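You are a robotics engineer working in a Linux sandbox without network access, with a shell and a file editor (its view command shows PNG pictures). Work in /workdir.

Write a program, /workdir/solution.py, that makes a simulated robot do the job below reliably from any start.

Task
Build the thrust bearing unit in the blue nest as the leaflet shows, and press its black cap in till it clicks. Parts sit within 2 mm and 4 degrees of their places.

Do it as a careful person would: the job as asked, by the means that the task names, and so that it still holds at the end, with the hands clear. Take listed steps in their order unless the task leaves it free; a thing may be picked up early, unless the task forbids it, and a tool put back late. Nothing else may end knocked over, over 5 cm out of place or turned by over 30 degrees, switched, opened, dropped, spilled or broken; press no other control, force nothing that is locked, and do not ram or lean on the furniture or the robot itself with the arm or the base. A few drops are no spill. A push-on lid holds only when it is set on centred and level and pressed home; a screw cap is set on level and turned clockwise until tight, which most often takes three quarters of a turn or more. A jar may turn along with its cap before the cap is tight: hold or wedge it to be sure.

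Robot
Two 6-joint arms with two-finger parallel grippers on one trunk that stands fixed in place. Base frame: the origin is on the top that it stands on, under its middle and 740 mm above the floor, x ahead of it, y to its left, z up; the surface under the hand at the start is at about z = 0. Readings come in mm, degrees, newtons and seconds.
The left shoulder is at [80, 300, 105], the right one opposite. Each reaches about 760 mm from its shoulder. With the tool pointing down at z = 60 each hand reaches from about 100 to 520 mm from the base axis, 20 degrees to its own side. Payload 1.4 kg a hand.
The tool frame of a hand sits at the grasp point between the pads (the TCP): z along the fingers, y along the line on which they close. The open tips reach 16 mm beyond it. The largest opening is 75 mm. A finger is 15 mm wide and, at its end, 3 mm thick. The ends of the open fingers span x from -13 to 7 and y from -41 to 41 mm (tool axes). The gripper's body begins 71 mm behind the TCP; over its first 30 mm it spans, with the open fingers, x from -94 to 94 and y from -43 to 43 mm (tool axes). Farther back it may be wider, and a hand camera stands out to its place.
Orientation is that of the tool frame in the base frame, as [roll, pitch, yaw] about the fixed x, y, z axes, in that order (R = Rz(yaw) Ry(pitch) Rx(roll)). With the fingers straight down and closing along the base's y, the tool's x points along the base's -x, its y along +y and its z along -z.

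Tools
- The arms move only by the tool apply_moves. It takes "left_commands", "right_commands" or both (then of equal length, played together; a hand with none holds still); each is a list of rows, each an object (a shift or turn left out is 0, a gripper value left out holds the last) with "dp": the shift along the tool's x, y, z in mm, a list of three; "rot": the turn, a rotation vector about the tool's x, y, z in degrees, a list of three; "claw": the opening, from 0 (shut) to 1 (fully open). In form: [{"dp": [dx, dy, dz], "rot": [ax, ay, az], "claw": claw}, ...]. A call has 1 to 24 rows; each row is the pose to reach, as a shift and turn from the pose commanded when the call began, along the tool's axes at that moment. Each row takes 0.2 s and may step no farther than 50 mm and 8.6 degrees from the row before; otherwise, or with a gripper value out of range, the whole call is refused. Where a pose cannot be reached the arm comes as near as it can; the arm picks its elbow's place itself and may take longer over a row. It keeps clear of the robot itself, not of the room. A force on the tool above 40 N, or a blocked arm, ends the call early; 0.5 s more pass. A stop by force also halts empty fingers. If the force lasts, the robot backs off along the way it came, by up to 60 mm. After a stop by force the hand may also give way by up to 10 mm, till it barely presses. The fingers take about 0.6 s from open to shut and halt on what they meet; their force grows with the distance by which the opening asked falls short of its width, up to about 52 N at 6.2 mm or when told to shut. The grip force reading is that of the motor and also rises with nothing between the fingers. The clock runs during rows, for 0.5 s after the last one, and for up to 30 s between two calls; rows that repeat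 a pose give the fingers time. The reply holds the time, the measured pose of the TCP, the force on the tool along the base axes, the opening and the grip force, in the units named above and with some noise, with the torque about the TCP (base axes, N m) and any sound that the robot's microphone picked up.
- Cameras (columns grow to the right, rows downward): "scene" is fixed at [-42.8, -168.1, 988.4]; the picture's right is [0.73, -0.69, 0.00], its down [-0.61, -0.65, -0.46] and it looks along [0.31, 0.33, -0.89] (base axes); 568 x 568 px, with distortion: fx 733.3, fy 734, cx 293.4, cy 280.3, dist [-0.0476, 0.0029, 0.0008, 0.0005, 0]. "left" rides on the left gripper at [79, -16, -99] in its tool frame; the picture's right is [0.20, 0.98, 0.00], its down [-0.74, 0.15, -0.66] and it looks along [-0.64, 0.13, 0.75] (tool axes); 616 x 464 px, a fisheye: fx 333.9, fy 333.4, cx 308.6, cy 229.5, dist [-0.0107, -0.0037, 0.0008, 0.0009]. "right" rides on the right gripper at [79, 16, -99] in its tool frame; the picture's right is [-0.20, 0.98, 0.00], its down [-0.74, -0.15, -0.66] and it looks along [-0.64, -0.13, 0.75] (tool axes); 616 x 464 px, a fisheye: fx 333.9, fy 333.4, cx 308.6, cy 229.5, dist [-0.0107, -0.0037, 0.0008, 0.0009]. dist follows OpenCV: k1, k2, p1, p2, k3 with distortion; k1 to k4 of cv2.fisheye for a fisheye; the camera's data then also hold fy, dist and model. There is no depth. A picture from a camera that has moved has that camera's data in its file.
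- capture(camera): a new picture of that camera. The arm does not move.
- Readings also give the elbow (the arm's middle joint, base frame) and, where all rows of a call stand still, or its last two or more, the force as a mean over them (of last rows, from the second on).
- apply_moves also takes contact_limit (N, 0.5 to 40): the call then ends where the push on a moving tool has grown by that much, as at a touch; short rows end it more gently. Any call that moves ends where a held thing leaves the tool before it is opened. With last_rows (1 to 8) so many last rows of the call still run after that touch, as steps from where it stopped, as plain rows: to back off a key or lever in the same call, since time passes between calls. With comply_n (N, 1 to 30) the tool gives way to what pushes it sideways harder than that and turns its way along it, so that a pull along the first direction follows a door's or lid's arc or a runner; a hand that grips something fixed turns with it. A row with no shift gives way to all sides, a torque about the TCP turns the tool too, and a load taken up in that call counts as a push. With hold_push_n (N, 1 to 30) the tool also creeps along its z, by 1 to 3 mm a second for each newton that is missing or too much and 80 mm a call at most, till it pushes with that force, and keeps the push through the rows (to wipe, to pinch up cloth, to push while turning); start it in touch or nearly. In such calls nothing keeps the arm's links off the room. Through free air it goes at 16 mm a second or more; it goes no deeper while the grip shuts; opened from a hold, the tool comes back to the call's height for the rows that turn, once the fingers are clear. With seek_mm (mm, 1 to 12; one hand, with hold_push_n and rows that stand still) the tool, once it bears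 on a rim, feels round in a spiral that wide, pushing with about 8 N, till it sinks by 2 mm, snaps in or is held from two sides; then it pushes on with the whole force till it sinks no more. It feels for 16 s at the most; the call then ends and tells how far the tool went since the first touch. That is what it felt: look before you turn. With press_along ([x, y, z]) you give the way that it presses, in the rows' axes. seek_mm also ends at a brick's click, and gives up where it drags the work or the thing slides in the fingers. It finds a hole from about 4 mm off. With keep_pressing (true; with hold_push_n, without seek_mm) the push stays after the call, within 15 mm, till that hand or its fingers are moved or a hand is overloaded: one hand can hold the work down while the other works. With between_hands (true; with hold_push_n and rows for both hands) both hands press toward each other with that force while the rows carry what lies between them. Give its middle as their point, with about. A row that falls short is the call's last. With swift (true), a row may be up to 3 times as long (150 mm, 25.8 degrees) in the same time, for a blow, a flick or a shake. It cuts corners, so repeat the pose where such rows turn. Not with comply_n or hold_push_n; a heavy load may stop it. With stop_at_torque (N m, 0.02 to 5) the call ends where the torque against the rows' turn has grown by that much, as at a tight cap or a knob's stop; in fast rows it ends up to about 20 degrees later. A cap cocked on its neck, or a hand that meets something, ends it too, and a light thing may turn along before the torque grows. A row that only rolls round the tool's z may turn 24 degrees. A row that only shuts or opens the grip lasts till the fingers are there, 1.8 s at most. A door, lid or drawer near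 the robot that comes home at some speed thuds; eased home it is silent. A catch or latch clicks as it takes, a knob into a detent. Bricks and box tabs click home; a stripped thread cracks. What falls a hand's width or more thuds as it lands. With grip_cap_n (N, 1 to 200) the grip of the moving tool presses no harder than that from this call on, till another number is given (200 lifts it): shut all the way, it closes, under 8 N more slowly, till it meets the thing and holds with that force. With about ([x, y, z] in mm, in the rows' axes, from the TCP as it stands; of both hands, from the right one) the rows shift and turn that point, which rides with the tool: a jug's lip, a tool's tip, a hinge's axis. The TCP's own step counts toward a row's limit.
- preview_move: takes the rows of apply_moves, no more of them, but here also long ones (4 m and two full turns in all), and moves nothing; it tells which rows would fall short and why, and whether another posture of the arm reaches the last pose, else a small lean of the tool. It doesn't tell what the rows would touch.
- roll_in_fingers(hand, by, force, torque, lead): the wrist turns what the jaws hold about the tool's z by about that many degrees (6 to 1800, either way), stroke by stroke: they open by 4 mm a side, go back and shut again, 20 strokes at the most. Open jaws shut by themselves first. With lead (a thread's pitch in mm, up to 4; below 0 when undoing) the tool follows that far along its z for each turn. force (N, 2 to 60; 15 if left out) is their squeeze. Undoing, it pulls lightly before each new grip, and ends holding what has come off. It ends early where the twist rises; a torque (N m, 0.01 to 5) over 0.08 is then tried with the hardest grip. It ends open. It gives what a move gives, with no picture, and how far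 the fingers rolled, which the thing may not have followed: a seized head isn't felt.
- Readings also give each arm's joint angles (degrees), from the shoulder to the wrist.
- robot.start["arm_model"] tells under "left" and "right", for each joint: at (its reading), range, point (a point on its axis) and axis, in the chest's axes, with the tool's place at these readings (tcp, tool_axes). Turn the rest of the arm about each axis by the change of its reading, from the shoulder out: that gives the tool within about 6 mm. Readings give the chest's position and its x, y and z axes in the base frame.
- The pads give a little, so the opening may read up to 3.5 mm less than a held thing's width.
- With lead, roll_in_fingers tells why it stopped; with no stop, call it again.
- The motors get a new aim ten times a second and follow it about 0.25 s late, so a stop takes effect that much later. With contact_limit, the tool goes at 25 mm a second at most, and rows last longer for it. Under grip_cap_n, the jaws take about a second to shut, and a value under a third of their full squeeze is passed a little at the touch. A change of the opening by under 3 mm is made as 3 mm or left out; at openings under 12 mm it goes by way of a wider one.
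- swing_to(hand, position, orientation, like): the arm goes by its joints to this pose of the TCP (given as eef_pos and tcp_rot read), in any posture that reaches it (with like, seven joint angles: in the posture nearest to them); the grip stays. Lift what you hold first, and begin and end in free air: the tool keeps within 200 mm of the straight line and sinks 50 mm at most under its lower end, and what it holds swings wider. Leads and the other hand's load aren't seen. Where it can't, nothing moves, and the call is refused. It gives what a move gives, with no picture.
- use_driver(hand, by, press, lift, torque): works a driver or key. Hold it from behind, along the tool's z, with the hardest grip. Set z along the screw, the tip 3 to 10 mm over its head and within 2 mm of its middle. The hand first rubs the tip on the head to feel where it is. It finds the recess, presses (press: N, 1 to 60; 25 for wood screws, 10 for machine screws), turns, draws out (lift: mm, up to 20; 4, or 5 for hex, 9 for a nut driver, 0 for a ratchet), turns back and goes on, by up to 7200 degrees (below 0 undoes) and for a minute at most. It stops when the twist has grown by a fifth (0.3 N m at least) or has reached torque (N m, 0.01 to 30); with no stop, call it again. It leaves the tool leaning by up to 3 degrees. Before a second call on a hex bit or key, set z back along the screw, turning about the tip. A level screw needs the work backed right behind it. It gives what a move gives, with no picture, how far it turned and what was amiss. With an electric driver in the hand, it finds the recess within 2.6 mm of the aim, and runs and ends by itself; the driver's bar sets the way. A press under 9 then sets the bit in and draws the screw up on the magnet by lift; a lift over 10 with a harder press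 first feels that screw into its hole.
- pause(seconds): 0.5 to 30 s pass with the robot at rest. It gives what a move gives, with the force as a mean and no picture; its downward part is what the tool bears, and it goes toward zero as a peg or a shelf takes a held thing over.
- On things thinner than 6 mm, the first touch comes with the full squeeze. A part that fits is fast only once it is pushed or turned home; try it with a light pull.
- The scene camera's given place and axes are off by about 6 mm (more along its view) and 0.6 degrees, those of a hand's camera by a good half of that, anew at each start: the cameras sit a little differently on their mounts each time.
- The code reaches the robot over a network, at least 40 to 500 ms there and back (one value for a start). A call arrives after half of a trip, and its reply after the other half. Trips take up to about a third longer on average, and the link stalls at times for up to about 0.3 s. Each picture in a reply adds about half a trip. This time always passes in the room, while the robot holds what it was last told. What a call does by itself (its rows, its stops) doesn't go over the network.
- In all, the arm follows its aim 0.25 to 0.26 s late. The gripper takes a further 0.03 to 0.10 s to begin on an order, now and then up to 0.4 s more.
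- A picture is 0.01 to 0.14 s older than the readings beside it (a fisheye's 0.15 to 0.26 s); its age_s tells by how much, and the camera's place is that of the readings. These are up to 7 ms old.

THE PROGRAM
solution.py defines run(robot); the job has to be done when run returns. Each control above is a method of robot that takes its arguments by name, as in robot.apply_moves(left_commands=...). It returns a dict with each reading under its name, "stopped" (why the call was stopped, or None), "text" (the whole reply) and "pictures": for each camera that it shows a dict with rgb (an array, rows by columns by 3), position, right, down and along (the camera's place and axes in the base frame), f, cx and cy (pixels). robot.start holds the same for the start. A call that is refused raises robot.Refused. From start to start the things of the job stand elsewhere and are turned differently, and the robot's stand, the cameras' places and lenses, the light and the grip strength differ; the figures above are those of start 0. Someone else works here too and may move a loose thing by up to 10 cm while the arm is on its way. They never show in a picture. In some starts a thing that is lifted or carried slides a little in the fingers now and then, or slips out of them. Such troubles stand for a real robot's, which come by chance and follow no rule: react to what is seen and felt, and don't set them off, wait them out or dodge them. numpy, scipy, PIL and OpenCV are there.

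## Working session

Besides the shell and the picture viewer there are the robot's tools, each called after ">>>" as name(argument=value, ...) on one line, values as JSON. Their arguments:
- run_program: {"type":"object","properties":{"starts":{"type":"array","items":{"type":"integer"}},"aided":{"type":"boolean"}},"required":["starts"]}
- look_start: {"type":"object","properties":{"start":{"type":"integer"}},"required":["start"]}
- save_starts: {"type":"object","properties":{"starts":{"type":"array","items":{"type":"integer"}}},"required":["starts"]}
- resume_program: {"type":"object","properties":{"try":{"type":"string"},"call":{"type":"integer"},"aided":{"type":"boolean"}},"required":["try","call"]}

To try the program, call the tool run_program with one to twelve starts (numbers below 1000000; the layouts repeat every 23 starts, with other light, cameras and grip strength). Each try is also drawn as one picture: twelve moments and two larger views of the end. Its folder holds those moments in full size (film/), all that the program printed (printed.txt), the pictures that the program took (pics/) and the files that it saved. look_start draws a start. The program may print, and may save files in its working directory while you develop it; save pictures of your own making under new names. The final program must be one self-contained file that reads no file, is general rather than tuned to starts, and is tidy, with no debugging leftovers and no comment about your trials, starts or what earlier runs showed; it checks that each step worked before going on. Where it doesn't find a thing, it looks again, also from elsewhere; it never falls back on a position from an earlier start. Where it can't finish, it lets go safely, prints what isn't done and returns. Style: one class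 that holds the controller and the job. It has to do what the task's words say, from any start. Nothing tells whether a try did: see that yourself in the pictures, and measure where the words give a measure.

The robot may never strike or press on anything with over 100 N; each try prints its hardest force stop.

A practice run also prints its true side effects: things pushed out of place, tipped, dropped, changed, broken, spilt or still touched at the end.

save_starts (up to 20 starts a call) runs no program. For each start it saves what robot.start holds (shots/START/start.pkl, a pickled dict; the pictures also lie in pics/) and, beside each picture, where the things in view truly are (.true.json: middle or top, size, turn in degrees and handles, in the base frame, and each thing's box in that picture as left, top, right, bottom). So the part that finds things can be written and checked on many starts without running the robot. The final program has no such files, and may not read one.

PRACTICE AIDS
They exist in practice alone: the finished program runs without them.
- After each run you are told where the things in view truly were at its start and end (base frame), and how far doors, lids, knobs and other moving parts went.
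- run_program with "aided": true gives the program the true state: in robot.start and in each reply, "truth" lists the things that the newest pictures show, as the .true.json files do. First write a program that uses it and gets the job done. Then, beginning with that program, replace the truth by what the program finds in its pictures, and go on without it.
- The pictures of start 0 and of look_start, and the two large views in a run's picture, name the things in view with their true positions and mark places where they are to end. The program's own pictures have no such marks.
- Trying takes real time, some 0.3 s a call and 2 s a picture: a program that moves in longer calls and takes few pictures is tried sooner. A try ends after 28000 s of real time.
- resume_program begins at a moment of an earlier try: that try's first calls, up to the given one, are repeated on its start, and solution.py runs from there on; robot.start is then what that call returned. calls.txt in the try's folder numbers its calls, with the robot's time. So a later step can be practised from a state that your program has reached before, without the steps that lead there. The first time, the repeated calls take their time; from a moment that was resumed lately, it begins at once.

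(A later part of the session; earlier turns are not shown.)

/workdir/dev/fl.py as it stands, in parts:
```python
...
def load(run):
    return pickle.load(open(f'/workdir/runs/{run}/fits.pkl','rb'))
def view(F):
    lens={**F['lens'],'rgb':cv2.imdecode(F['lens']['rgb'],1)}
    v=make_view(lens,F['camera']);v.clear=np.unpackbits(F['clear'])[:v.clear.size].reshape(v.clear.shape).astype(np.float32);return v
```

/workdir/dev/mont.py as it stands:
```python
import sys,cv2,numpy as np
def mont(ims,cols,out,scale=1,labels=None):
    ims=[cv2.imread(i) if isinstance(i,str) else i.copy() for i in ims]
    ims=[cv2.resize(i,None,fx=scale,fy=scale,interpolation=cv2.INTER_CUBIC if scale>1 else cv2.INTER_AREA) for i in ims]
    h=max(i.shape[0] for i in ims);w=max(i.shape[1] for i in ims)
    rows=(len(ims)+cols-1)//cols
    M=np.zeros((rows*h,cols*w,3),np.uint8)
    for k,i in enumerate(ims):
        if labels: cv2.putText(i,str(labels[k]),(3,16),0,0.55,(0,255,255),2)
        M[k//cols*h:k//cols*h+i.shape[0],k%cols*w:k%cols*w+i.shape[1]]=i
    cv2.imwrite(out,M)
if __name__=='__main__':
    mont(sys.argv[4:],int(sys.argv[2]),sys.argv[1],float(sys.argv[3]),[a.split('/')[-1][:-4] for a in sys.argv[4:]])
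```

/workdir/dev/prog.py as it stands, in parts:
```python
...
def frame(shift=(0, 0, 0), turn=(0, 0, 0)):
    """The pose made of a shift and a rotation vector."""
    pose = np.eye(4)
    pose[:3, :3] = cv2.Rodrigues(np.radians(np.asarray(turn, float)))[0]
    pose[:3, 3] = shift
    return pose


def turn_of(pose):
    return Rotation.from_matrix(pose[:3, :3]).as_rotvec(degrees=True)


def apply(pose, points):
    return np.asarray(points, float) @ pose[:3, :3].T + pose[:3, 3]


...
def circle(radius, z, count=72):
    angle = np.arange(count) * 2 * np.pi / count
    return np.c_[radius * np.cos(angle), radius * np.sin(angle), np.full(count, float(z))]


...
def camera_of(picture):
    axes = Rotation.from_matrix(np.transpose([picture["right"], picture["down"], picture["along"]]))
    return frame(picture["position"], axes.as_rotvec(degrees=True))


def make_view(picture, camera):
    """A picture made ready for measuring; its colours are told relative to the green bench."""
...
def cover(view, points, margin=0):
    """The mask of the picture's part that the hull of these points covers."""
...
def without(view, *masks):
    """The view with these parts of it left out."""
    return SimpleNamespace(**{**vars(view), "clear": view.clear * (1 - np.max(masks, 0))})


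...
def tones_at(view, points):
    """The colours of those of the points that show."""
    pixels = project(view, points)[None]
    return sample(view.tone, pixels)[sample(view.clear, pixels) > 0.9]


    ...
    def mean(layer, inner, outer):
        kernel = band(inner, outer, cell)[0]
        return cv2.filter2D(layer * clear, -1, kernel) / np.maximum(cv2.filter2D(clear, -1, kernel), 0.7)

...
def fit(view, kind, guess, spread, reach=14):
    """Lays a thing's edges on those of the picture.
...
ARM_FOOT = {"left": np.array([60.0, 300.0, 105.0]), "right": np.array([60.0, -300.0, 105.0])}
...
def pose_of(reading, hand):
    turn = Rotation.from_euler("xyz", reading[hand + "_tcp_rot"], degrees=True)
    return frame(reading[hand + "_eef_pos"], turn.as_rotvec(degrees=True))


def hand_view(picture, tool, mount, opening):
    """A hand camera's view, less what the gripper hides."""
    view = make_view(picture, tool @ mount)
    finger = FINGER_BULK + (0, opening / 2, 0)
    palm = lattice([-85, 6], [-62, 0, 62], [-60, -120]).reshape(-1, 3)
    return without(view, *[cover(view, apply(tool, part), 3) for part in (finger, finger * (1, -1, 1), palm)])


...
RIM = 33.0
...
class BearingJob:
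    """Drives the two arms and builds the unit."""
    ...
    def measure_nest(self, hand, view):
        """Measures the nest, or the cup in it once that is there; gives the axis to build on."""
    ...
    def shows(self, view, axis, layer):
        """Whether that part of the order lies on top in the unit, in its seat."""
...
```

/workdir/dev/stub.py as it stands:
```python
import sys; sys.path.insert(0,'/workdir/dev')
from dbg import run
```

>>> run_program(starts=[1000,1001,1002,1003,1004,1005,1006,1007,1008,1009,1010,1011], aided=false)

```text
start 1000: the program ran to its end; ended at 302 s after 254 calls; force stops 0; side effects: none; picture: runs/026_start1000/film.png
truly, at the start (base frame, mm): plated bearing cup middle [451.0, -334.0, 14.0], turned -39.0 degrees; bearing washer middle [205.0, -158.0, 24.0], turned -58.0 degrees; roller cage middle [125.0, -29.0, 25.0], turned -58.0 degrees; bearing washer middle [165.0, -93.0, 24.0], turned -58.0 degrees; dust cap middle [634.0, -337.0, 17.0], turned -176.0 degrees; leaflet middle [413.0, 10.0, 133.0], turned -47.0 degrees; peg board middle [165.0, -93.0, 13.0], turned -58.0 degrees
truly, at the end (base frame, mm): plated bearing cup middle [339.0, -226.0, 20.0], turned -20.0 degrees; dust cap middle [339.0, -226.0, 34.0], turned -159.0 degrees; peg board middle [165.0, -93.0, 13.0], turned -58.0 degrees; leaflet middle [413.0, 10.0, 133.0], turned -47.0 degrees
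The unit is built, and its cap has clicked in.

start 1001: the program ran to its end; ended at 366 s after 291 calls; force stops 0; side effects: none; picture: runs/026_start1001/film.png
truly, at the start (base frame, mm): plated bearing cup middle [317.0, -47.0, 14.0], turned -39.0 degrees; bearing washer middle [318.0, 225.0, 24.0], turned -76.0 degrees; roller cage middle [282.0, 372.0, 25.0], turned -76.0 degrees; bearing washer middle [300.0, 298.0, 24.0], turned -76.0 degrees; dust cap middle [235.0, -217.0, 17.0], turned 98.0 degrees; peg board middle [300.0, 298.0, 13.0], turned -76.0 degrees; leaflet middle [513.0, 141.0, 133.0], turned -89.0 degrees
truly, at the end (base frame, mm): plated bearing cup middle [280.0, 50.0, 20.0], turned -40.0 degrees; dust cap middle [280.0, 50.0, 34.0], turned 129.0 degrees; peg board middle [300.0, 298.0, 13.0], turned -76.0 degrees; leaflet middle [513.0, 141.0, 133.0], turned -89.0 degrees
The unit is built, and its cap has clicked in.

start 1002: the program ran to its end; ended at 309 s after 237 calls; force stops 0; side effects: none; picture: runs/026_start1002/film.png
truly, at the start (base frame, mm): plated bearing cup middle [368.0, -195.0, 14.0], turned -34.0 degrees; bearing washer middle [387.0, 144.0, 24.0], turned -85.0 degrees; roller cage middle [372.0, 296.0, 25.0], turned -85.0 degrees; bearing washer middle [379.0, 220.0, 24.0], turned -85.0 degrees; dust cap middle [187.0, -117.0, 17.0], turned 52.0 degrees; peg board middle [379.0, 220.0, 13.0], turned -85.0 degrees; leaflet middle [564.0, 28.0, 133.0], turned -90.0 degrees
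truly, at the end (base frame, mm): plated bearing cup middle [280.0, 0.0, 20.0], turned 2.0 degrees; bearing washer middle [280.0, 0.0, 16.0], turned -109.0 degrees; roller cage middle [280.0, 0.0, 22.0], turned -139.0 degrees; bearing washer middle [280.0, 0.0, 27.0], turned -126.0 degrees; dust cap middle [280.0, 0.0, 34.0], turned 49.0 degrees; peg board middle [379.0, 220.0, 13.0], turned -85.0 degrees; leaflet middle [564.0, 28.0, 133.0], turned -90.0 degrees
The unit is built, and its cap has clicked in.

start 1003: the program ran to its end; ended at 308 s after 241 calls; force stops 0; side effects: none; picture: runs/026_start1003/film.png
truly, at the start (base frame, mm): plated bearing cup middle [319.0, -48.0, 14.0], turned -110.0 degrees; bearing washer middle [291.0, 201.0, 24.0], turned -95.0 degrees; roller cage middle [304.0, 353.0, 25.0], turned -95.0 degrees; bearing washer middle [298.0, 277.0, 24.0], turned -95.0 degrees; dust cap middle [273.0, -255.0, 17.0], turned -68.0 degrees; peg board middle [298.0, 277.0, 13.0], turned -95.0 degrees; leaflet middle [522.0, -18.0, 133.0], turned -101.0 degrees
truly, at the end (base frame, mm): plated bearing cup middle [230.0, 50.0, 20.0], turned -90.0 degrees; dust cap middle [230.0, 50.0, 34.0], turned -13.0 degrees; peg board middle [298.0, 278.0, 13.0], turned -95.0 degrees; leaflet middle [522.0, -18.0, 133.0], turned -101.0 degrees
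The unit is built, and its cap has clicked in.

start 1004: the program ran to its end; ended at 445 s after 316 calls; force stops 0; side effects: none; picture: runs/026_start1004/film.png
truly, at the start (base frame, mm): plated bearing cup middle [300.0, -132.0, 14.0], turned -174.0 degrees; bearing washer middle [183.0, 129.0, 24.0], turned -113.0 degrees; roller cage middle [244.0, 269.0, 25.0], turned -113.0 degrees; bearing washer middle [213.0, 199.0, 24.0], turned -113.0 degrees; dust cap middle [267.0, -339.0, 17.0], turned -14.0 degrees; peg board middle [213.0, 199.0, 13.0], turned -113.0 degrees; leaflet middle [558.0, 84.0, 133.0], turned -108.0 degrees
truly, at the end (base frame, mm): plated bearing cup middle [280.0, 0.0, 20.0], turned -170.0 degrees; bearing washer middle [280.0, 0.0, 16.0], turned -118.0 degrees; roller cage middle [280.0, 0.0, 22.0], turned -155.0 degrees; bearing washer middle [280.0, 0.0, 27.0], turned -133.0 degrees; dust cap middle [280.0, 0.0, 34.0], turned 16.0 degrees; peg board middle [213.0, 199.0, 13.0], turned -113.0 degrees; leaflet middle [558.0, 84.0, 133.0], turned -108.0 degrees
Not done: pressing the cap home (the cap does not sit straight).

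start 1005: the program ran to its end; ended at 322 s after 242 calls; force stops 0; side effects: none; picture: runs/026_start1005/film.png
truly, at the start (base frame, mm): plated bearing cup middle [239.0, -87.0, 14.0], turned -15.0 degrees; bearing washer middle [393.0, 179.0, 24.0], turned -88.0 degrees; roller cage middle [387.0, 331.0, 25.0], turned -88.0 degrees; bearing washer middle [390.0, 255.0, 24.0], turned -88.0 degrees; dust cap middle [283.0, -222.0, 17.0], turned -23.0 degrees; peg board middle [390.0, 255.0, 13.0], turned -88.0 degrees; leaflet middle [594.0, 50.0, 133.0], turned -87.0 degrees
truly, at the end (base frame, mm): plated bearing cup middle [280.0, 100.0, 20.0], turned 9.0 degrees; dust cap middle [280.0, 100.0, 34.0], turned 21.0 degrees; peg board middle [390.0, 255.0, 13.0], turned -88.0 degrees; leaflet middle [594.0, 50.0, 133.0], turned -87.0 degrees
The unit is built, and its cap has clicked in.

start 1006: the program ran to its end; ended at 522 s after 369 calls; force stops 0; side effects: none; picture: runs/026_start1006/film.png
truly, at the start (base frame, mm): plated bearing cup middle [411.0, -177.0, 14.0], turned -61.0 degrees; bearing washer middle [276.0, -129.0, 24.0], turned -34.0 degrees; roller cage middle [150.0, -44.0, 25.0], turned -34.0 degrees; bearing washer middle [213.0, -86.0, 24.0], turned -34.0 degrees; dust cap middle [584.0, -296.0, 17.0], turned -126.0 degrees; peg board middle [213.0, -86.0, 13.0], turned -34.0 degrees; leaflet middle [541.0, 17.0, 133.0], turned -54.0 degrees
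truly, at the end (base frame, mm): plated bearing cup middle [339.0, -226.0, 20.0], turned -65.0 degrees; dust cap middle [339.0, -226.0, 34.0], turned -142.0 degrees; peg board middle [213.0, -86.0, 13.0], turned -34.0 degrees; leaflet middle [541.0, 17.0, 133.0], turned -54.0 degrees
The unit is built, and its cap has clicked in.

start 1007: the program ran to its end; ended at 486 s after 383 calls; force stops 0; side effects: none; picture: runs/026_start1007/film.png
truly, at the start (base frame, mm): plated bearing cup middle [403.0, 89.0, 14.0], turned 160.0 degrees; bearing washer middle [362.0, -125.0, 24.0], turned -7.0 degrees; roller cage middle [211.0, -107.0, 25.0], turned -7.0 degrees; bearing washer middle [287.0, -116.0, 24.0], turned -7.0 degrees; dust cap middle [697.0, -159.0, 17.0], turned -142.0 degrees; leaflet middle [597.0, 281.0, 133.0], turned -11.0 degrees; peg board middle [287.0, -116.0, 13.0], turned -7.0 degrees
truly, at the end (base frame, mm): plated bearing cup middle [500.0, -20.0, 20.0], turned 150.0 degrees; dust cap middle [500.0, -20.0, 34.0], turned -121.0 degrees; peg board middle [287.0, -116.0, 13.0], turned -7.0 degrees; leaflet middle [597.0, 281.0, 133.0], turned -11.0 degrees
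The unit is built, and its cap has clicked in.

start 1008: the program ran to its end; ended at 358 s after 253 calls; force stops 0; side effects: none; picture: runs/026_start1008/film.png
truly, at the start (base frame, mm): plated bearing cup middle [219.0, 196.0, 14.0], turned 66.0 degrees; bearing washer middle [449.0, 375.0, 24.0], turned -154.0 degrees; roller cage middle [586.0, 441.0, 25.0], turned -154.0 degrees; bearing washer middle [518.0, 408.0, 24.0], turned -154.0 degrees; dust cap middle [171.0, 92.0, 17.0], turned 35.0 degrees; leaflet middle [562.0, 130.0, 133.0], turned -139.0 degrees; peg board middle [518.0, 408.0, 13.0], turned -154.0 degrees
truly, at the end (base frame, mm): plated bearing cup middle [339.0, 226.0, 20.0], turned 85.0 degrees; dust cap middle [339.0, 226.0, 34.0], turned 83.0 degrees; peg board middle [517.0, 408.0, 13.0], turned -154.0 degrees
The unit is built, and its cap has clicked in.

start 1009: the program ran to its end; ended at 340 s after 253 calls; force stops 0; side effects: none; picture: runs/026_start1009/film.png
truly, at the start (base frame, mm): plated bearing cup middle [112.0, 29.0, 14.0], turned 93.0 degrees; bearing washer middle [344.0, 159.0, 24.0], turned -100.0 degrees; roller cage middle [369.0, 309.0, 25.0], turned -100.0 degrees; bearing washer middle [357.0, 234.0, 24.0], turned -100.0 degrees; dust cap middle [380.0, -175.0, 17.0], turned 93.0 degrees; peg board middle [357.0, 234.0, 13.0], turned -100.0 degrees; leaflet middle [591.0, 2.0, 133.0], turned -95.0 degrees
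truly, at the end (base frame, mm): plated bearing cup middle [280.0, 0.0, 20.0], turned 80.0 degrees; bearing washer middle [280.0, 0.0, 16.0], turned -126.0 degrees; roller cage middle [280.0, 0.0, 22.0], turned -154.0 degrees; bearing washer middle [280.0, 0.0, 27.0], turned -139.0 degrees; dust cap middle [280.0, 0.0, 34.0], turned 126.0 degrees; peg board middle [357.0, 234.0, 13.0], turned -100.0 degrees
The unit is built, and its cap has clicked in.

start 1010: the program ran to its end; ended at 412 s after 254 calls; force stops 0; side effects: none; picture: runs/026_start1010/film.png
truly, at the start (base frame, mm): plated bearing cup middle [120.0, 33.0, 14.0], turned -77.0 degrees; bearing washer middle [278.0, 165.0, 24.0], turned -91.0 degrees; roller cage middle [280.0, 317.0, 25.0], turned -91.0 degrees; bearing washer middle [279.0, 241.0, 24.0], turned -91.0 degrees; dust cap middle [308.0, -321.0, 17.0], turned -170.0 degrees; peg board middle [279.0, 241.0, 13.0], turned -91.0 degrees; leaflet middle [525.0, -30.0, 133.0], turned -85.0 degrees
truly, at the end (base frame, mm): plated bearing cup middle [230.0, 50.0, 20.0], turned -55.0 degrees; dust cap middle [230.0, 50.0, 34.0], turned -98.0 degrees; peg board middle [279.0, 241.0, 13.0], turned -91.0 degrees; leaflet middle [525.0, -30.0, 133.0], turned -85.0 degrees
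The unit is built, and its cap has clicked in.

start 1011: the program ran to its end; ended at 308 s after 242 calls; force stops 0; side effects: none; picture: runs/026_start1011/film.png
truly, at the start (base frame, mm): plated bearing cup middle [174.0, -56.0, 14.0], turned -79.0 degrees; bearing washer middle [319.0, 172.0, 24.0], turned -66.0 degrees; roller cage middle [257.0, 311.0, 25.0], turned -66.0 degrees; bearing washer middle [288.0, 241.0, 24.0], turned -66.0 degrees; dust cap middle [220.0, -149.0, 17.0], turned -166.0 degrees; peg board middle [288.0, 241.0, 13.0], turned -66.0 degrees; leaflet middle [547.0, 66.0, 133.0], turned -78.0 degrees
truly, at the end (base frame, mm): plated bearing cup middle [230.0, 50.0, 20.0], turned -79.0 degrees; dust cap middle [230.0, 50.0, 34.0], turned -145.0 degrees; peg board middle [288.0, 241.0, 13.0], turned -66.0 degrees; leaflet middle [547.0, 66.0, 133.0], turned -78.0 degrees
The unit is built, and its cap has clicked in.
```

View /workdir/runs/026_start1004/film.png

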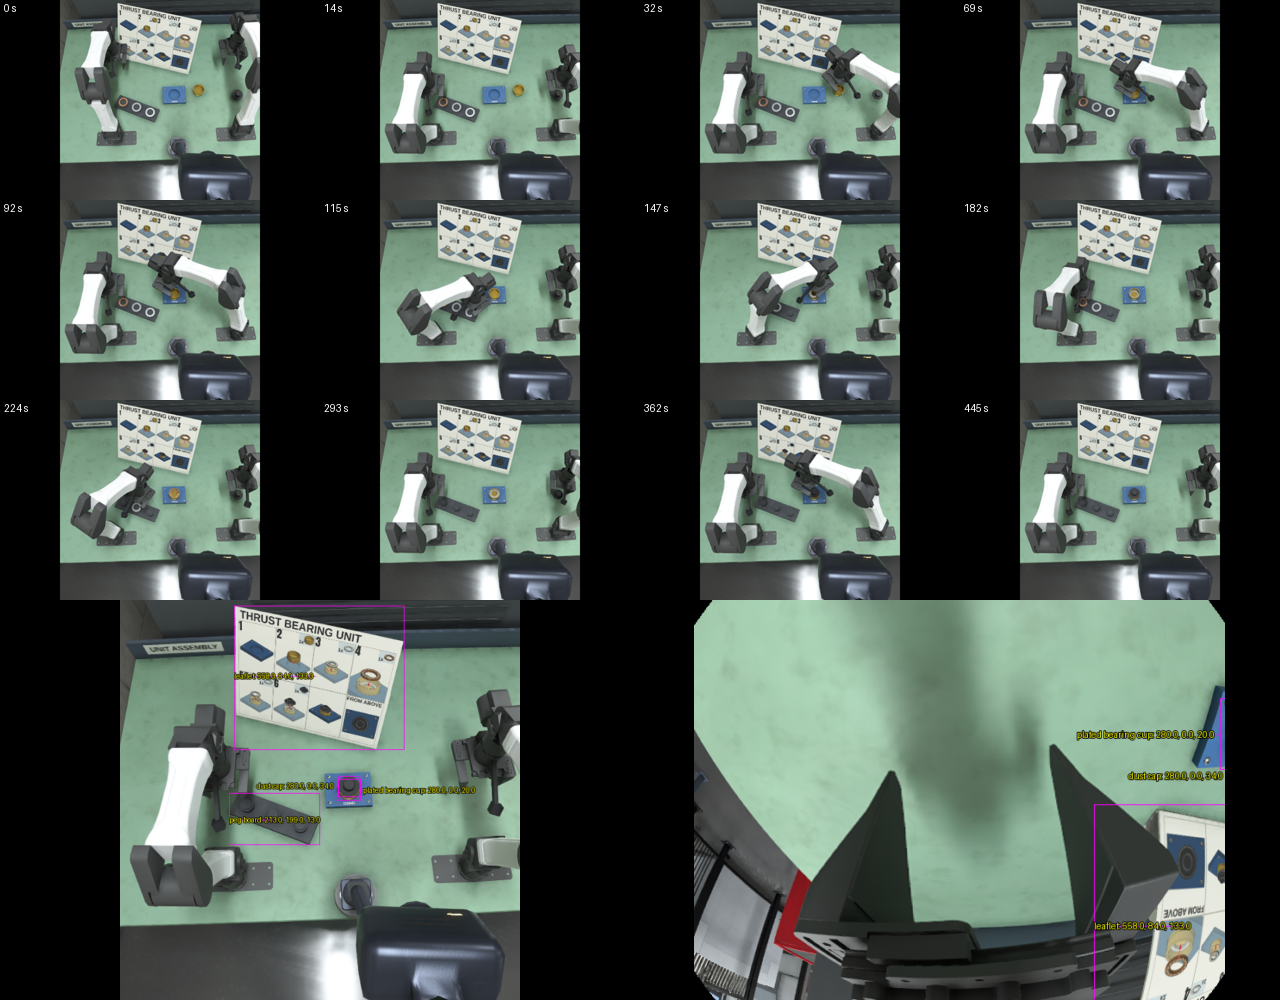

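```bash
cd /workdir/runs/026_start1004; ls; ls pics | tail -12; tail -60 calls.txt | cut -c1-200
```

```text
calls.txt
film
film.png
pics
printed.txt
solution.py
329_right.json
329_right.png
341_right.json
341_right.png
344_right.json
344_right.png
347_right.json
347_right.png
350_right.json
350_right.png
353_right.json
353_right.png
257 365.4 s preview_move
258 368.4 s apply_moves
259 368.6 s capture
260 370.7 s apply_moves
261 371.0 s capture
262 373.3 s apply_moves
263 373.5 s capture
264 375.2 s apply_moves
265 376.8 s apply_moves
266 378.3 s apply_moves
267 379.9 s apply_moves
268 381.5 s apply_moves
269 383.0 s apply_moves
270 383.3 s capture
271 385.0 s apply_moves
272 385.3 s capture
273 387.2 s apply_moves
274 389.5 s apply_moves
275 391.4 s apply_moves
276 391.7 s capture
277 392.0 s preview_move
278 395.0 s apply_moves
279 395.2 s capture
280 397.5 s apply_moves
281 397.8 s capture
282 401.1 s apply_moves
283 402.8 s apply_moves
284 405.2 s apply_moves
285 406.9 s apply_moves
286 407.2 s preview_move
287 408.9 s apply_moves
288 409.2 s capture
289 409.6 s preview_move
290 411.4 s apply_moves
291 411.7 s capture
292 412.1 s preview_move
293 413.8 s apply_moves
294 415.8 s apply_moves
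295 418.9 s apply_moves
296 421.9 s apply_moves
297 423.4 s apply_moves
298 425.6 s apply_moves
299 427.3 s apply_moves
300 427.6 s preview_move
301 429.4 s apply_moves
302 429.7 s capture
303 430.1 s preview_move
304 431.9 s apply_moves
305 432.1 s capture
306 432.5 s preview_move
307 434.4 s apply_moves
308 434.6 s capture
309 435.1 s preview_move
310 436.9 s apply_moves
311 437.1 s capture
312 437.5 s preview_move
313 439.3 s apply_moves
314 439.5 s capture
315 443.5 s apply_moves
316 444.5 s swing_to
```

```bash
cd /workdir/runs/026_start1004/pics; python3 -c "
import cv2,numpy as np,glob
f=sorted(glob.glob('*_right.png'))[-7:]
print(f)
ims=[cv2.imread(x) for x in (f[0],f[-1])]
cv2.imwrite('/workdir/dev/v.png',cv2.resize(np.hstack(ims),None,fx=1.4,fy=1.4,interpolation=cv2.INTER_CUBIC))"; cp /workdir/dev/stub.py /workdir/solution.py
```

```text
['326_right.png', '329_right.png', '341_right.png', '344_right.png', '347_right.png', '350_right.png', '353_right.png']
```

View /workdir/dev/v.png

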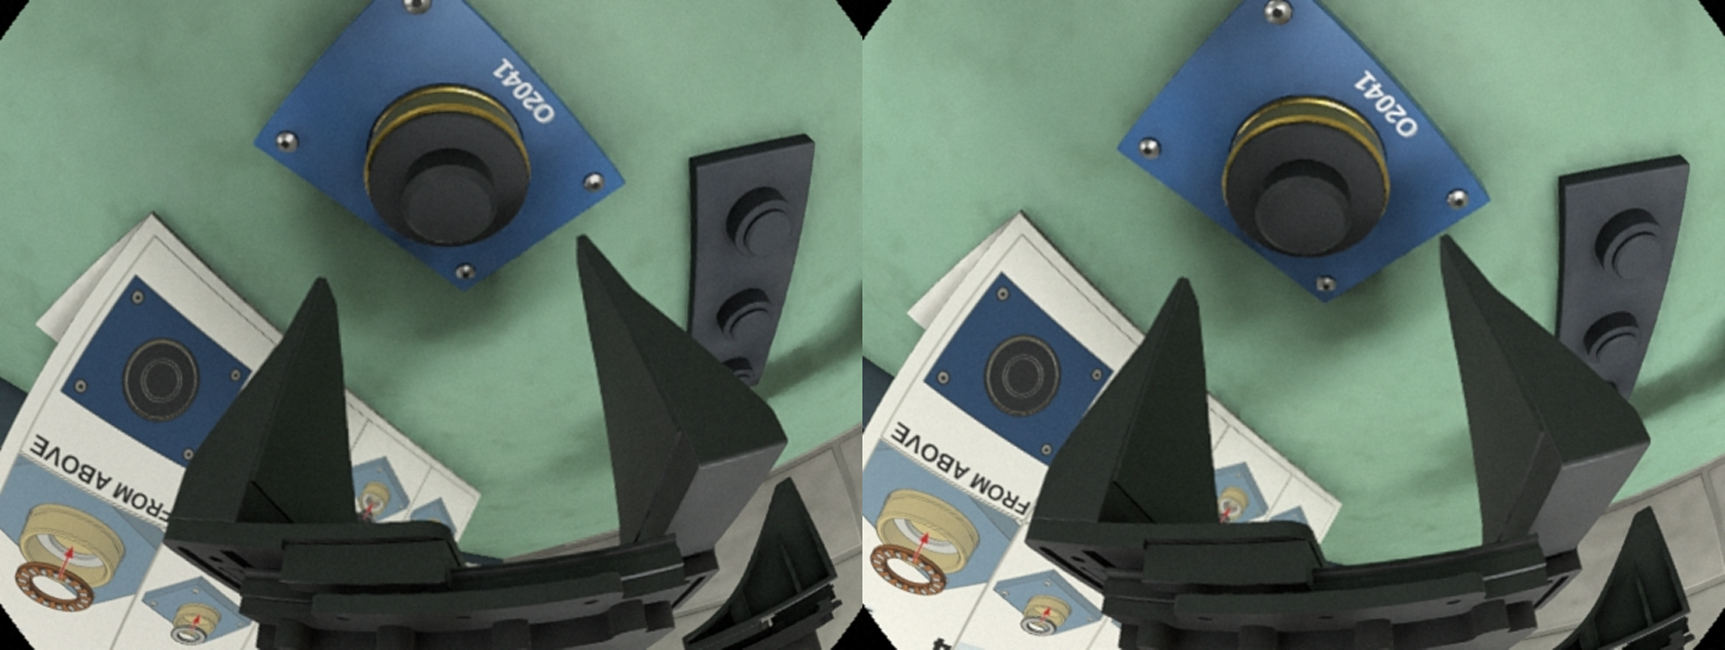

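>>> run_program(starts=[1004], aided=true)

```text
start 1004: the program ran to its end; ended at 517 s after 397 calls; force stops 0; side effects: none; picture: runs/027_start1004/film.png
truly, at the start (base frame, mm): plated bearing cup middle [300.0, -132.0, 14.0], turned -174.0 degrees; bearing washer middle [183.0, 129.0, 24.0], turned -113.0 degrees; roller cage middle [244.0, 269.0, 25.0], turned -113.0 degrees; bearing washer middle [213.0, 199.0, 24.0], turned -113.0 degrees; dust cap middle [267.0, -339.0, 17.0], turned -14.0 degrees; peg board middle [213.0, 199.0, 13.0], turned -113.0 degrees; leaflet middle [558.0, 84.0, 133.0], turned -108.0 degrees
truly, at the end (base frame, mm): plated bearing cup middle [280.0, 0.0, 20.0], turned -170.0 degrees; bearing washer middle [280.0, 0.0, 16.0], turned -113.0 degrees; roller cage middle [279.0, 0.0, 22.0], turned -156.0 degrees; bearing washer middle [280.0, 0.0, 27.0], turned -141.0 degrees; dust cap middle [280.0, 0.0, 34.0], turned 49.0 degrees; peg board middle [213.0, 199.0, 13.0], turned -113.0 degrees; leaflet middle [558.0, 84.0, 133.0], turned -108.0 degrees
TROUBLE c143 done=2 stopped in row 7 (left hand): the held thing left the tool; the commanded pose is now the measured one
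TROUBLE c234 done=3 stopped in row 6 (left hand): the held thing left the tool; the commanded pose is now the measured one
TROUBLE c247 done=3 the washer is not where it was expected
The unit is built, and its cap has clicked in.
MOVED []
END calls 397 time 516.7 done 5 clicked True
```

```bash
cd /workdir/dev; grep SHOWS ../runs/027_start1004/log.txt; cat fl.py; cat r1.py; cat zz.py; cat ../runs/026_start1004/pics/353_right.json | head -c 900
```

```text
SHOWS#27 c58 0 cup True sup 0.78 [-0.3  0.  -1.1] tilt 0.1 tone -0.58 1.00 -0.12
SHOWS#50 c119 1 washer True sup 0.86 [-0.3  0.1 -0.9] tilt 0.3 tone -0.17 0.18 0.14
SHOWS#64 c148 2 cage False sup 0.86 [-1.2 -0.4 -4. ] tilt 0.1 tone -0.23 0.26 0.13
SHOWS#66 c148 1 washer True sup 0.84 [-0.2 -0.2 -0.6] tilt 0.2 tone -0.22 0.23 0.13
SHOWS#83 c207 2 cage True sup 0.60 [-0.2 -0.2 -0.5] tilt 0.7 tone -0.34 0.57 0.15
SHOWS#97 c239 3 washer False sup 0.63 [-0.8 -0.6 -4.3] tilt 1.4 tone -0.38 0.55 0.13
SHOWS#99 c239 2 cage True sup 0.64 [-0.1 -0.4 -0.2] tilt 0.5 tone -0.38 0.58 0.14
SHOWS#122 c340 3 washer True sup 0.95 [ 0.  -0.4 -0.3] tilt 0.2 tone 0.03 0.04 0.17
SHOWS#143 c379 4 cap True sup 0.67 [-0.4  0.2 -0.4] tilt 0.4 tone -0.93 0.01 0.18
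SHOWS#146 c394 4 cap True sup 0.74 [-0.1 -0.  -1.2] tilt 0.9 tone -0.91 0.01 0.18
"""offline access to saved fits"""
import prog,pickle,glob,sys
from prog import *
from mont import mont
np.set_printoptions(precision=2,suppress=True,linewidth=200)
def load(run):
    return pickle.load(open(f'/workdir/runs/{run}/fits.pkl','rb'))
def view(F):
    lens={**F['lens'],'rgb':cv2.imdecode(F['lens']['rgb'],1)}
    v=make_view(lens,F['camera']);v.clear=np.unpackbits(F['clear'])[:v.clear.size].reshape(v.clear.shape).astype(np.float32);return v
"""replays locate and shows on saved runs"""
from fl import *
import re
from multiprocessing import Pool
cv2.setNumThreads(1)
def job(r):
    out=[];L=open(f'../runs/{r}/log.txt').read();J=BearingJob.__new__(BearingJob)
    for F in load(r):
        if F['what']=='locate':
            J.arms={'h':SimpleNamespace(nest=F['nest'])};pl=np.array(F['place']);pl[2]*=pl[2]<30
            p=J.locate('h',view(F),F['kind'],pl);was=' ok ' in re.search(rf'LOCATE#{F["n"]} .*',L)[0]
            if (p is not None)!=was or was and (norm((p-F['pose'])[:3,3])>3 or tilt_of(inv(p)@F['pose'])>4): out.append((r,F['n'],F['kind'],'locate',was,F['pose'][:3,3].round(),None if p is None else p[:3,3].round()))
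        if F['what']=='shows':
            was=' True ' in re.search(rf'SHOWS#{F["n"]} .*',L)[0];v=view(F)
            now=[bool(J.shows(v,F['axis'],l)) for l in range(5)]
            if now[F['layer']]!=was or was and sum(now)>1: out.append((r,F['n'],F['layer'],'shows',was,now))
    return out
if __name__=='__main__':
    R=[f.split('/')[-1] for a in sys.argv[1:] for f in sorted(glob.glob(f'../runs/{a}*'))]
    for o in Pool(2).map(job,R,1):
        for x in o: print(*x)
from fl import *
ims=[];lab=[]
for a in sys.argv[1:]:
    r,s,ns=a.split(':');C=load(f'{r}_start{s}')
    for n in ns.split(','):
        F=[f for f in C if f['n']==int(n)][0];v=view(F);uv=project(v,bulk(F['kind'],F['pose']));size=420
        c=(uv.min(0)+uv.max(0))/2;rr=(uv.max(0)-uv.min(0)).max()/2+12;k=size/2/rr
        im=cv2.warpAffine(v.lens['rgb'][...,::-1].astype(np.uint8),np.array([[k,0,size/2-k*c[0]],[0,k,size/2-k*c[1]]]),(size,size),flags=cv2.INTER_CUBIC)
        ims.append(((im*(2.6 if F['kind']=='cap' else 1.2)).clip(0,255)).astype(np.uint8));lab.append(s+'#'+n)
mont(ims,4,'v.png',1,lab)
{"position": [204.6, -61.7, 177.3], "right": [-0.6827, 0.7308, 0.002], "down": [0.4885, 0.4544, 0.7449], "along": [0.5434, 0.5094, -0.6672], "f": 333.9, "cx": 308.6, "cy": 229.5, "fy": 333.4, "dist": [-0.0107, -0.0037, 0.0008, 0.0009], "model": "fisheye", "age_s": 0.21}
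```

```bash
cd /workdir/dev; cat > u1.py <<'E'
from fl import *
import json
C=load('027_start1004');F=[f for f in C if f['n']==146][0];N=[f for f in C if f['n']==145][0]
corr=inv(camera_of(F['lens']))@F['camera']
J=BearingJob.__new__(BearingJob);J.arms={'h':SimpleNamespace(nest=N['pose'])};J.done=5
prog.ARM_FOOT['h']=ARM_FOOT['right']
_f=prog.fit
def f(view,kind,guess,*a):
    p,s=_f(view,kind,guess,*a);d=inv(guess)@p;print('   ',kind,round(s,2),d[:3,3],turn_of(d),p[:3,3]);return p,s
prog.fit=f
for fn in sorted(glob.glob('../runs/026_start1004/pics/*_right.png'))[-7:]:
    L=json.load(open(fn[:-3]+'json'));L['rgb']=cv2.imread(fn)[...,::-1]
    v=make_view(L,camera_of(L)@corr);v.clear=view(F).clear
    ax=J.measure_nest('h',v);print(fn[-13:],J.shows(v,ax,4))
    seat=ax@frame((0,0,18));mouth = without(v, 1 - cover(v, apply(ax, circle(25, RIM + 4)), -3))
    for r in (20,7):
        t=tones_at(mouth,apply(seat,circle(r,18.7,120)));print('      ',len(t),np.median(t,0))
E
python3 u1.py
```

```text
    nest 0.86 [ 0.38 -0.59 -0.62] [ 0.67 -0.39  0.36] [272.09   2.69  -0.28]
    cup 0.29 [-0.14  0.37 -0.01] [-0.01 -0.   -0.  ] [272.02   2.33   5.72]
    cap 0.67 [-0.01  0.32  0.13] [-0.35  0.6   0.  ] [272.38   2.03  18.34]
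326_right.png True
       120 [-0.93  0.01  0.18]
       120 [-0.83  0.01  0.17]
    nest 0.9 [-1.23 -1.38 -0.11] [ 0.13  0.01 -0.17] [273.43   1.44  -0.5 ]
    cup 0.26 [-0.1   0.28 -0.01] [-0. -0.  0.] [273.46   1.12   5.49]
    cap 0.66 [-0.04  0.43  0.07] [-0.37  0.41  0.  ] [273.75   0.87  18.06]
329_right.png True
       120 [-0.99  0.01  0.17]
       120 [-0.88  0.01  0.17]
    nest 0.9 [-0.02  0.18 -0.25] [-0.02  0.1  -0.  ] [273.24   1.43  -0.74]
    cup 0.3 [-0.05  0.21 -0.  ] [-0. -0. -0.] [273.34   1.17   5.26]
    cap 0.7 [-0.25  0.24 -0.98] [-0.23  0.4   0.  ] [273.6    0.7   16.76]
341_right.png True
       120 [-1.    0.01  0.18]
       120 [-0.88  0.01  0.17]
    nest 0.88 [0.13 0.09 0.24] [-0.01  0.02  0.02] [273.17   1.56  -0.49]
    cup 0.31 [ 0.22 -0.14  0.02] [ 0. -0. -0.] [273.63   1.56   5.52]
    cap 0.68 [-0.47  0.34 -1.31] [-0.28  0.14  0.  ] [273.67   0.98  16.72]
344_right.png True
       120 [-1.02  0.01  0.17]
       120 [-0.86  0.01  0.17]
    nest 0.87 [ 0.03  0.32 -0.41] [0.   0.02 0.03] [272.83   1.61  -0.88]
    cup 0.3 [ 0.14 -0.04  0.01] [-0. -0. -0.] [273.18   1.54   5.12]
    cap 0.68 [-0.39  0.36 -1.26] [-0.2  0.2  0. ] [273.26   1.04  16.37]
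347_right.png True
       120 [-1.02  0.01  0.17]
       120 [-0.88  0.01  0.18]
    nest 0.9 [-0.32 -0.85  0.46] [ 0.06 -0.02 -0.09] [273.69   1.25  -0.48]
    cup 0.28 [ 0.27 -0.15  0.03] [ 0.  0. -0.] [274.17   1.31   5.54]
    cap 0.67 [-0.47  0.35 -1.29] [-0.19 -0.04  0.  ] [274.2    0.73  16.75]
350_right.png True
       120 [-1.06  0.01  0.17]
       120 [-0.91  0.02  0.17]
    nest 0.9 [0.37 0.81 0.09] [-0.03  0.07  0.11] [272.9    1.64  -0.33]
    cup 0.27 [-0.08  0.18 -0.  ] [-0. -0. -0.] [273.03   1.35   5.66]
    cap 0.69 [-0.21  0.22 -1.14] [-0.15  0.29  0.  ] [273.33   0.92  17.01]
353_right.png True
       120 [-1.04  0.01  0.17]
       120 [-0.91  0.01  0.17]
```

```bash
cd /workdir/dev; ls ../runs/026_start1004/pics/*_right.png | sed 's/.*\///' | tr '\n' ' '; cat > u2.py <<'E'
from fl import *
import json
C=load('027_start1004');F=[f for f in C if f['n']==146][0];N=[f for f in C if f['n']==145][0]
corr=inv(camera_of(F['lens']))@F['camera']
J=BearingJob.__new__(BearingJob);J.done=5
prog.ARM_FOOT['h']=ARM_FOOT['right']
_f=prog.fit;R=[]
def f(view,kind,guess,*a):
    p,s=_f(view,kind,guess,*a);d=inv(guess)@p;R.append((kind,round(float(s),2),d[:3,3],turn_of(d)));return p,s
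prog.fit=f
rng=np.random.default_rng(0)
for fn in sorted(glob.glob('../runs/026_start1004/pics/*_right.png'))[-5::2]:
    L=json.load(open(fn[:-3]+'json'));L['rgb']=cv2.imread(fn)[...,::-1]
    v=make_view(L,camera_of(L)@corr);v.clear=view(F).clear
    for k in range(8):
        J.arms={'h':SimpleNamespace(nest=N['pose']@frame(rng.normal(size=3)*1,rng.normal(size=3)*.7))}
        ax=J.measure_nest('h',v);ax=J.measure_nest('h',v);ok=J.shows(v,ax,4);print(fn[-13:],ok,R[-3][1],*R[-1])
E
python3 u2.py
```

```text
000_right.png 003_right.png 013_right.png 016_right.png 020_right.png 026_right.png 030_right.png 033_right.png 036_right.png 038_right.png 042_right.png 047_right.png 050_right.png 053_right.png 064_right.png 074_right.png 083_right.png 089_right.png 138_right.png 177_right.png 229_right.png 232_right.png 235_right.png 237_right.png 239_right.png 243_right.png 247_right.png 250_right.png 253_right.png 261_right.png 271_right.png 277_right.png 281_right.png 288_right.png 292_right.png 295_right.png 297_right.png 299_right.png 307_right.png 309_right.png 313_right.png 316_right.png 318_right.png 326_right.png 329_right.png 341_right.png 344_right.png 347_right.png 350_right.png 353_right.png 341_right.png True 0.9 cap 0.7 [-0.24  0.24 -0.97] [-0.22  0.41  0.  ]
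341_right.png True 0.9 cap 0.7 [-0.22  0.23 -0.91] [-0.19  0.48  0.  ]
341_right.png True 0.9 cap 0.7 [-0.23  0.23 -0.93] [-0.2   0.44  0.  ]
341_right.png True 0.9 cap 0.7 [-0.26  0.25 -1.01] [-0.24  0.36  0.  ]
341_right.png True 0.9 cap 0.7 [-0.23  0.24 -0.93] [-0.19  0.45  0.  ]
341_right.png True 0.89 cap 0.7 [-0.26  0.25 -1.  ] [-0.23  0.36  0.  ]
341_right.png True 0.9 cap 0.7 [-0.25  0.24 -0.98] [-0.24  0.38  0.  ]
341_right.png True 0.9 cap 0.7 [-0.25  0.24 -0.98] [-0.22  0.38  0.  ]
347_right.png True 0.88 cap 0.68 [-0.37  0.35 -1.21] [-0.17  0.25  0.  ]
347_right.png True 0.87 cap 0.68 [-0.38  0.35 -1.23] [-0.19  0.22  0.  ]
347_right.png True 0.87 cap 0.68 [-0.39  0.36 -1.24] [-0.18  0.22  0.  ]
347_right.png True 0.87 cap 0.68 [-0.38  0.35 -1.21] [-0.16  0.26  0.  ]
347_right.png True 0.87 cap 0.69 [-0.28  0.31 -1.05] [-0.14  0.37  0.  ]
347_right.png True 0.87 cap 0.68 [-0.39  0.36 -1.24] [-0.18  0.22  0.  ]
347_right.png True 0.87 cap 0.68 [-0.38  0.36 -1.24] [-0.21  0.22  0.  ]
347_right.png True 0.87 cap 0.68 [-0.38  0.35 -1.23] [-0.18  0.23  0.  ]
353_right.png True 0.9 cap 0.7 [-0.18  0.2  -1.09] [-0.13  0.35  0.  ]
353_right.png True 0.9 cap 0.7 [-0.17  0.2  -1.08] [-0.13  0.37  0.  ]
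353_right.png True 0.9 cap 0.69 [-0.2   0.22 -1.13] [-0.14  0.3   0.  ]
353_right.png True 0.9 cap 0.7 [-0.22  0.22 -1.17] [-0.17  0.27  0.  ]
353_right.png True 0.9 cap 0.7 [-0.18  0.19 -1.08] [-0.13  0.35  0.  ]
353_right.png True 0.9 cap 0.7 [-0.17  0.2  -1.06] [-0.12  0.38  0.  ]
353_right.png True 0.9 cap 0.69 [-0.23  0.23 -1.19] [-0.16  0.24  0.  ]
353_right.png True 0.9 cap 0.7 [-0.2   0.21 -1.14] [-0.15  0.29  0.  ]
```

>>> save_starts(starts=[1004])

```text
shots/1004: start.pkl, pics/000_scene.true.json, pics/000_right.true.json, pics/000_left.true.json
```

```bash
cd /workdir/dev; diff ../runs/026_start1004/solution.py prog.py && echo same; cat > u3.py <<'E'
from fl import *
import json
S=pickle.load(open('../shots/1004/start.pkl','rb'))
given=inv(pose_of(S,'right'))@camera_of(S['pictures']['right'])
def pic(fn):
    L=json.load(open(fn[:-3]+'json'));L['rgb']=cv2.imread(fn)[...,::-1];return L
fs=sorted(glob.glob('../runs/026_start1004/pics/*_right.png'))
P=[pic(f) for f in fs[1:5]]
blurred = make_view({**P[-1], "rgb": np.mean([p['rgb'] for p in P], 0)}, given)
e,s=fit(blurred, "fingers", np.eye(4), (4, 3, 4, 0.4, 0.4, 0.4), 24);mount=inv(e)@given;print(e[:3,3],s)
C=load('027_start1004');N=[f for f in C if f['n']==145][0]
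J=BearingJob.__new__(BearingJob);J.done=5;J.arms={'right':SimpleNamespace(nest=N['pose'])}
_f=prog.fit;R=[]
def f(view,kind,guess,*a):
    p,s=_f(view,kind,guess,*a);d=inv(guess)@p;R.append((kind,round(float(s),2),d[:3,3],turn_of(d)));return p,s
prog.fit=f
for flip in (0,180):
  J.arms['right'].nest=N['pose']@frame(turn=(0,0,flip))
  for fn in fs[-7:]:
    L=pic(fn);v=hand_view(L,camera_of(L)@inv(given),mount,75)
    ax=J.measure_nest('right',v);print(fn[-13:],J.shows(v,ax,4),R[-3][1],*R[-1])
E
python3 u3.py
```

```text
same
[ 1.29  6.02 -2.85] 0.9894248679299543
326_right.png True 0.85 cap 0.67 [-0.01  0.32  0.11] [-0.36  0.59  0.  ]
329_right.png True 0.9 cap 0.66 [-0.03  0.43  0.07] [-0.37  0.41  0.  ]
341_right.png True 0.89 cap 0.7 [-0.24  0.24 -0.98] [-0.23  0.4   0.  ]
344_right.png True 0.87 cap 0.68 [-0.47  0.34 -1.31] [-0.29  0.14  0.  ]
347_right.png True 0.87 cap 0.68 [-0.38  0.35 -1.24] [-0.19  0.2   0.  ]
350_right.png True 0.9 cap 0.67 [-0.48  0.36 -1.3 ] [-0.2  -0.04  0.  ]
353_right.png True 0.9 cap 0.7 [-0.21  0.22 -1.14] [-0.15  0.29  0.  ]
326_right.png True 0.86 cap 0.67 [-0.01  0.33  0.12] [-0.37  0.59  0.  ]
329_right.png True 0.89 cap 0.66 [-0.04  0.44  0.07] [-0.38  0.41  0.  ]
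341_right.png True 0.9 cap 0.69 [-0.41  0.29 -1.24] [-0.25  0.22  0.  ]
344_right.png True 0.88 cap 0.68 [-0.45  0.33 -1.29] [-0.27  0.16  0.  ]
347_right.png True 0.87 cap 0.68 [-0.39  0.37 -1.25] [-0.22  0.19  0.  ]
350_right.png True 0.9 cap 0.67 [-0.48  0.36 -1.3 ] [-0.2  -0.04  0.  ]
353_right.png True 0.9 cap 0.69 [-0.22  0.23 -1.15] [-0.16  0.28  0.  ]
```

```bash
cd /workdir/dev; sed -e '/^for flip/,$d' u3.py > u4.py; cat >> u4.py <<'E'
V={fn[-13:-10]:hand_view(pic(fn),camera_of(pic(fn))@inv(given),mount,75) for fn in fs[-7:]}
rng=np.random.default_rng(1)
for k in range(14):
    d=frame(rng.normal(size=3)*4,rng.normal(size=3)*2.5);J.arms['right'].nest=N['pose']@d;o=[]
    for n in('326','329','341','344'):
        try: ax=J.measure_nest('right',V[n]);ok=J.shows(V[n],ax,4);o.append((bool(ok),R[-3][1],round(float(R[-1][2][2]),1)))
        except RuntimeError: o.append('x')
    print(d[:3,3].round(),turn_of(d).round(),o)
mont([cv2.imread(f) for f in fs[2:4]+fs[14:18]+fs[-12:-6]],4,'v.png',.7,[f[-13:-10] for f in fs[2:4]+fs[14:18]+fs[-12:-6]])
E
python3 u4.py; cat ../runs/026_start1004/printed.txt
```

```text
[ 1.29  6.02 -2.85] 0.9894248679299543
[1. 3. 1.] [-3.  2.  1.] [(False, 0.78, 1.7), (False, 0.8, 2.2), (False, 0.81, 1.6), (False, 0.81, 1.6)]
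[-2.  2.  1.] [1. 0. 1.] [(True, 0.86, 0.0), (True, 0.88, 0.0), (True, 0.9, -1.2), (True, 0.88, -1.3)]
[-3. -1. -2.] [ 1.  0. -1.] [(True, 0.85, -0.4), (True, 0.89, 0.0), (True, 0.9, -1.2), (True, 0.87, -1.3)]
[-3. -1.  0.] [-1.  3.  3.] [(True, 0.69, -2.1), (True, 0.88, -0.9), (True, 0.9, -1.3), (True, 0.88, -1.3)]
[-11.  -8.  -1.] [-1.  1.  1.] [(False, 0.47, 0.1), (False, 0.55, -0.0), (False, 0.57, -0.2), (False, 0.6, 0.1)]
[ 8. -4. -2.] [5. 2. 2.] [(False, 0.37, -1.9), (True, 0.77, -1.5), (True, 0.87, -1.7), (True, 0.88, -1.4)]
[-2. -7.  1.] [ 0. -3. -2.] [(True, 0.74, 1.3), (True, 0.87, 0.2), (True, 0.9, -0.9), (True, 0.88, -1.3)]
[-0. -4. -0.] [ 0.  0. -1.] [(True, 0.84, 0.1), (True, 0.89, 0.1), (True, 0.9, -1.0), (True, 0.88, -1.3)]
[2. 4. 1.] [-2.  2. -1.] [(True, 0.74, 0.5), (True, 0.82, 0.6), (True, 0.9, -0.8), (True, 0.88, -1.3)]
[ 4. -4.  4.] [-0. -3. -1.] [(True, 0.82, 0.2), (True, 0.87, 0.2), (True, 0.9, -0.9), (True, 0.87, -1.3)]
[ 0.  1. -4.] [-3.  0. -1.] [(False, 0.83, 1.8), (False, 0.79, 2.3), (False, 0.81, 1.6), (False, 0.82, 1.7)]
[ 1.  3. -7.] [ 1.  3. -1.] [(True, 0.76, -1.0), (True, 0.89, -0.4), (True, 0.9, -1.3), (True, 0.87, -1.3)]
[-3.  3.  1.] [ 2. -1. -4.] [(True, 0.81, -1.1), (True, 0.89, -0.3), (True, 0.9, -1.2), (True, 0.88, -1.3)]
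[-0. -2.  3.] [ 0. -4. -3.] [(False, 0.72, 2.0), (True, 0.85, 0.3), (True, 0.9, -0.9), (True, 0.88, -1.3)]
Not done: pressing the cap home (the cap does not sit straight).
```

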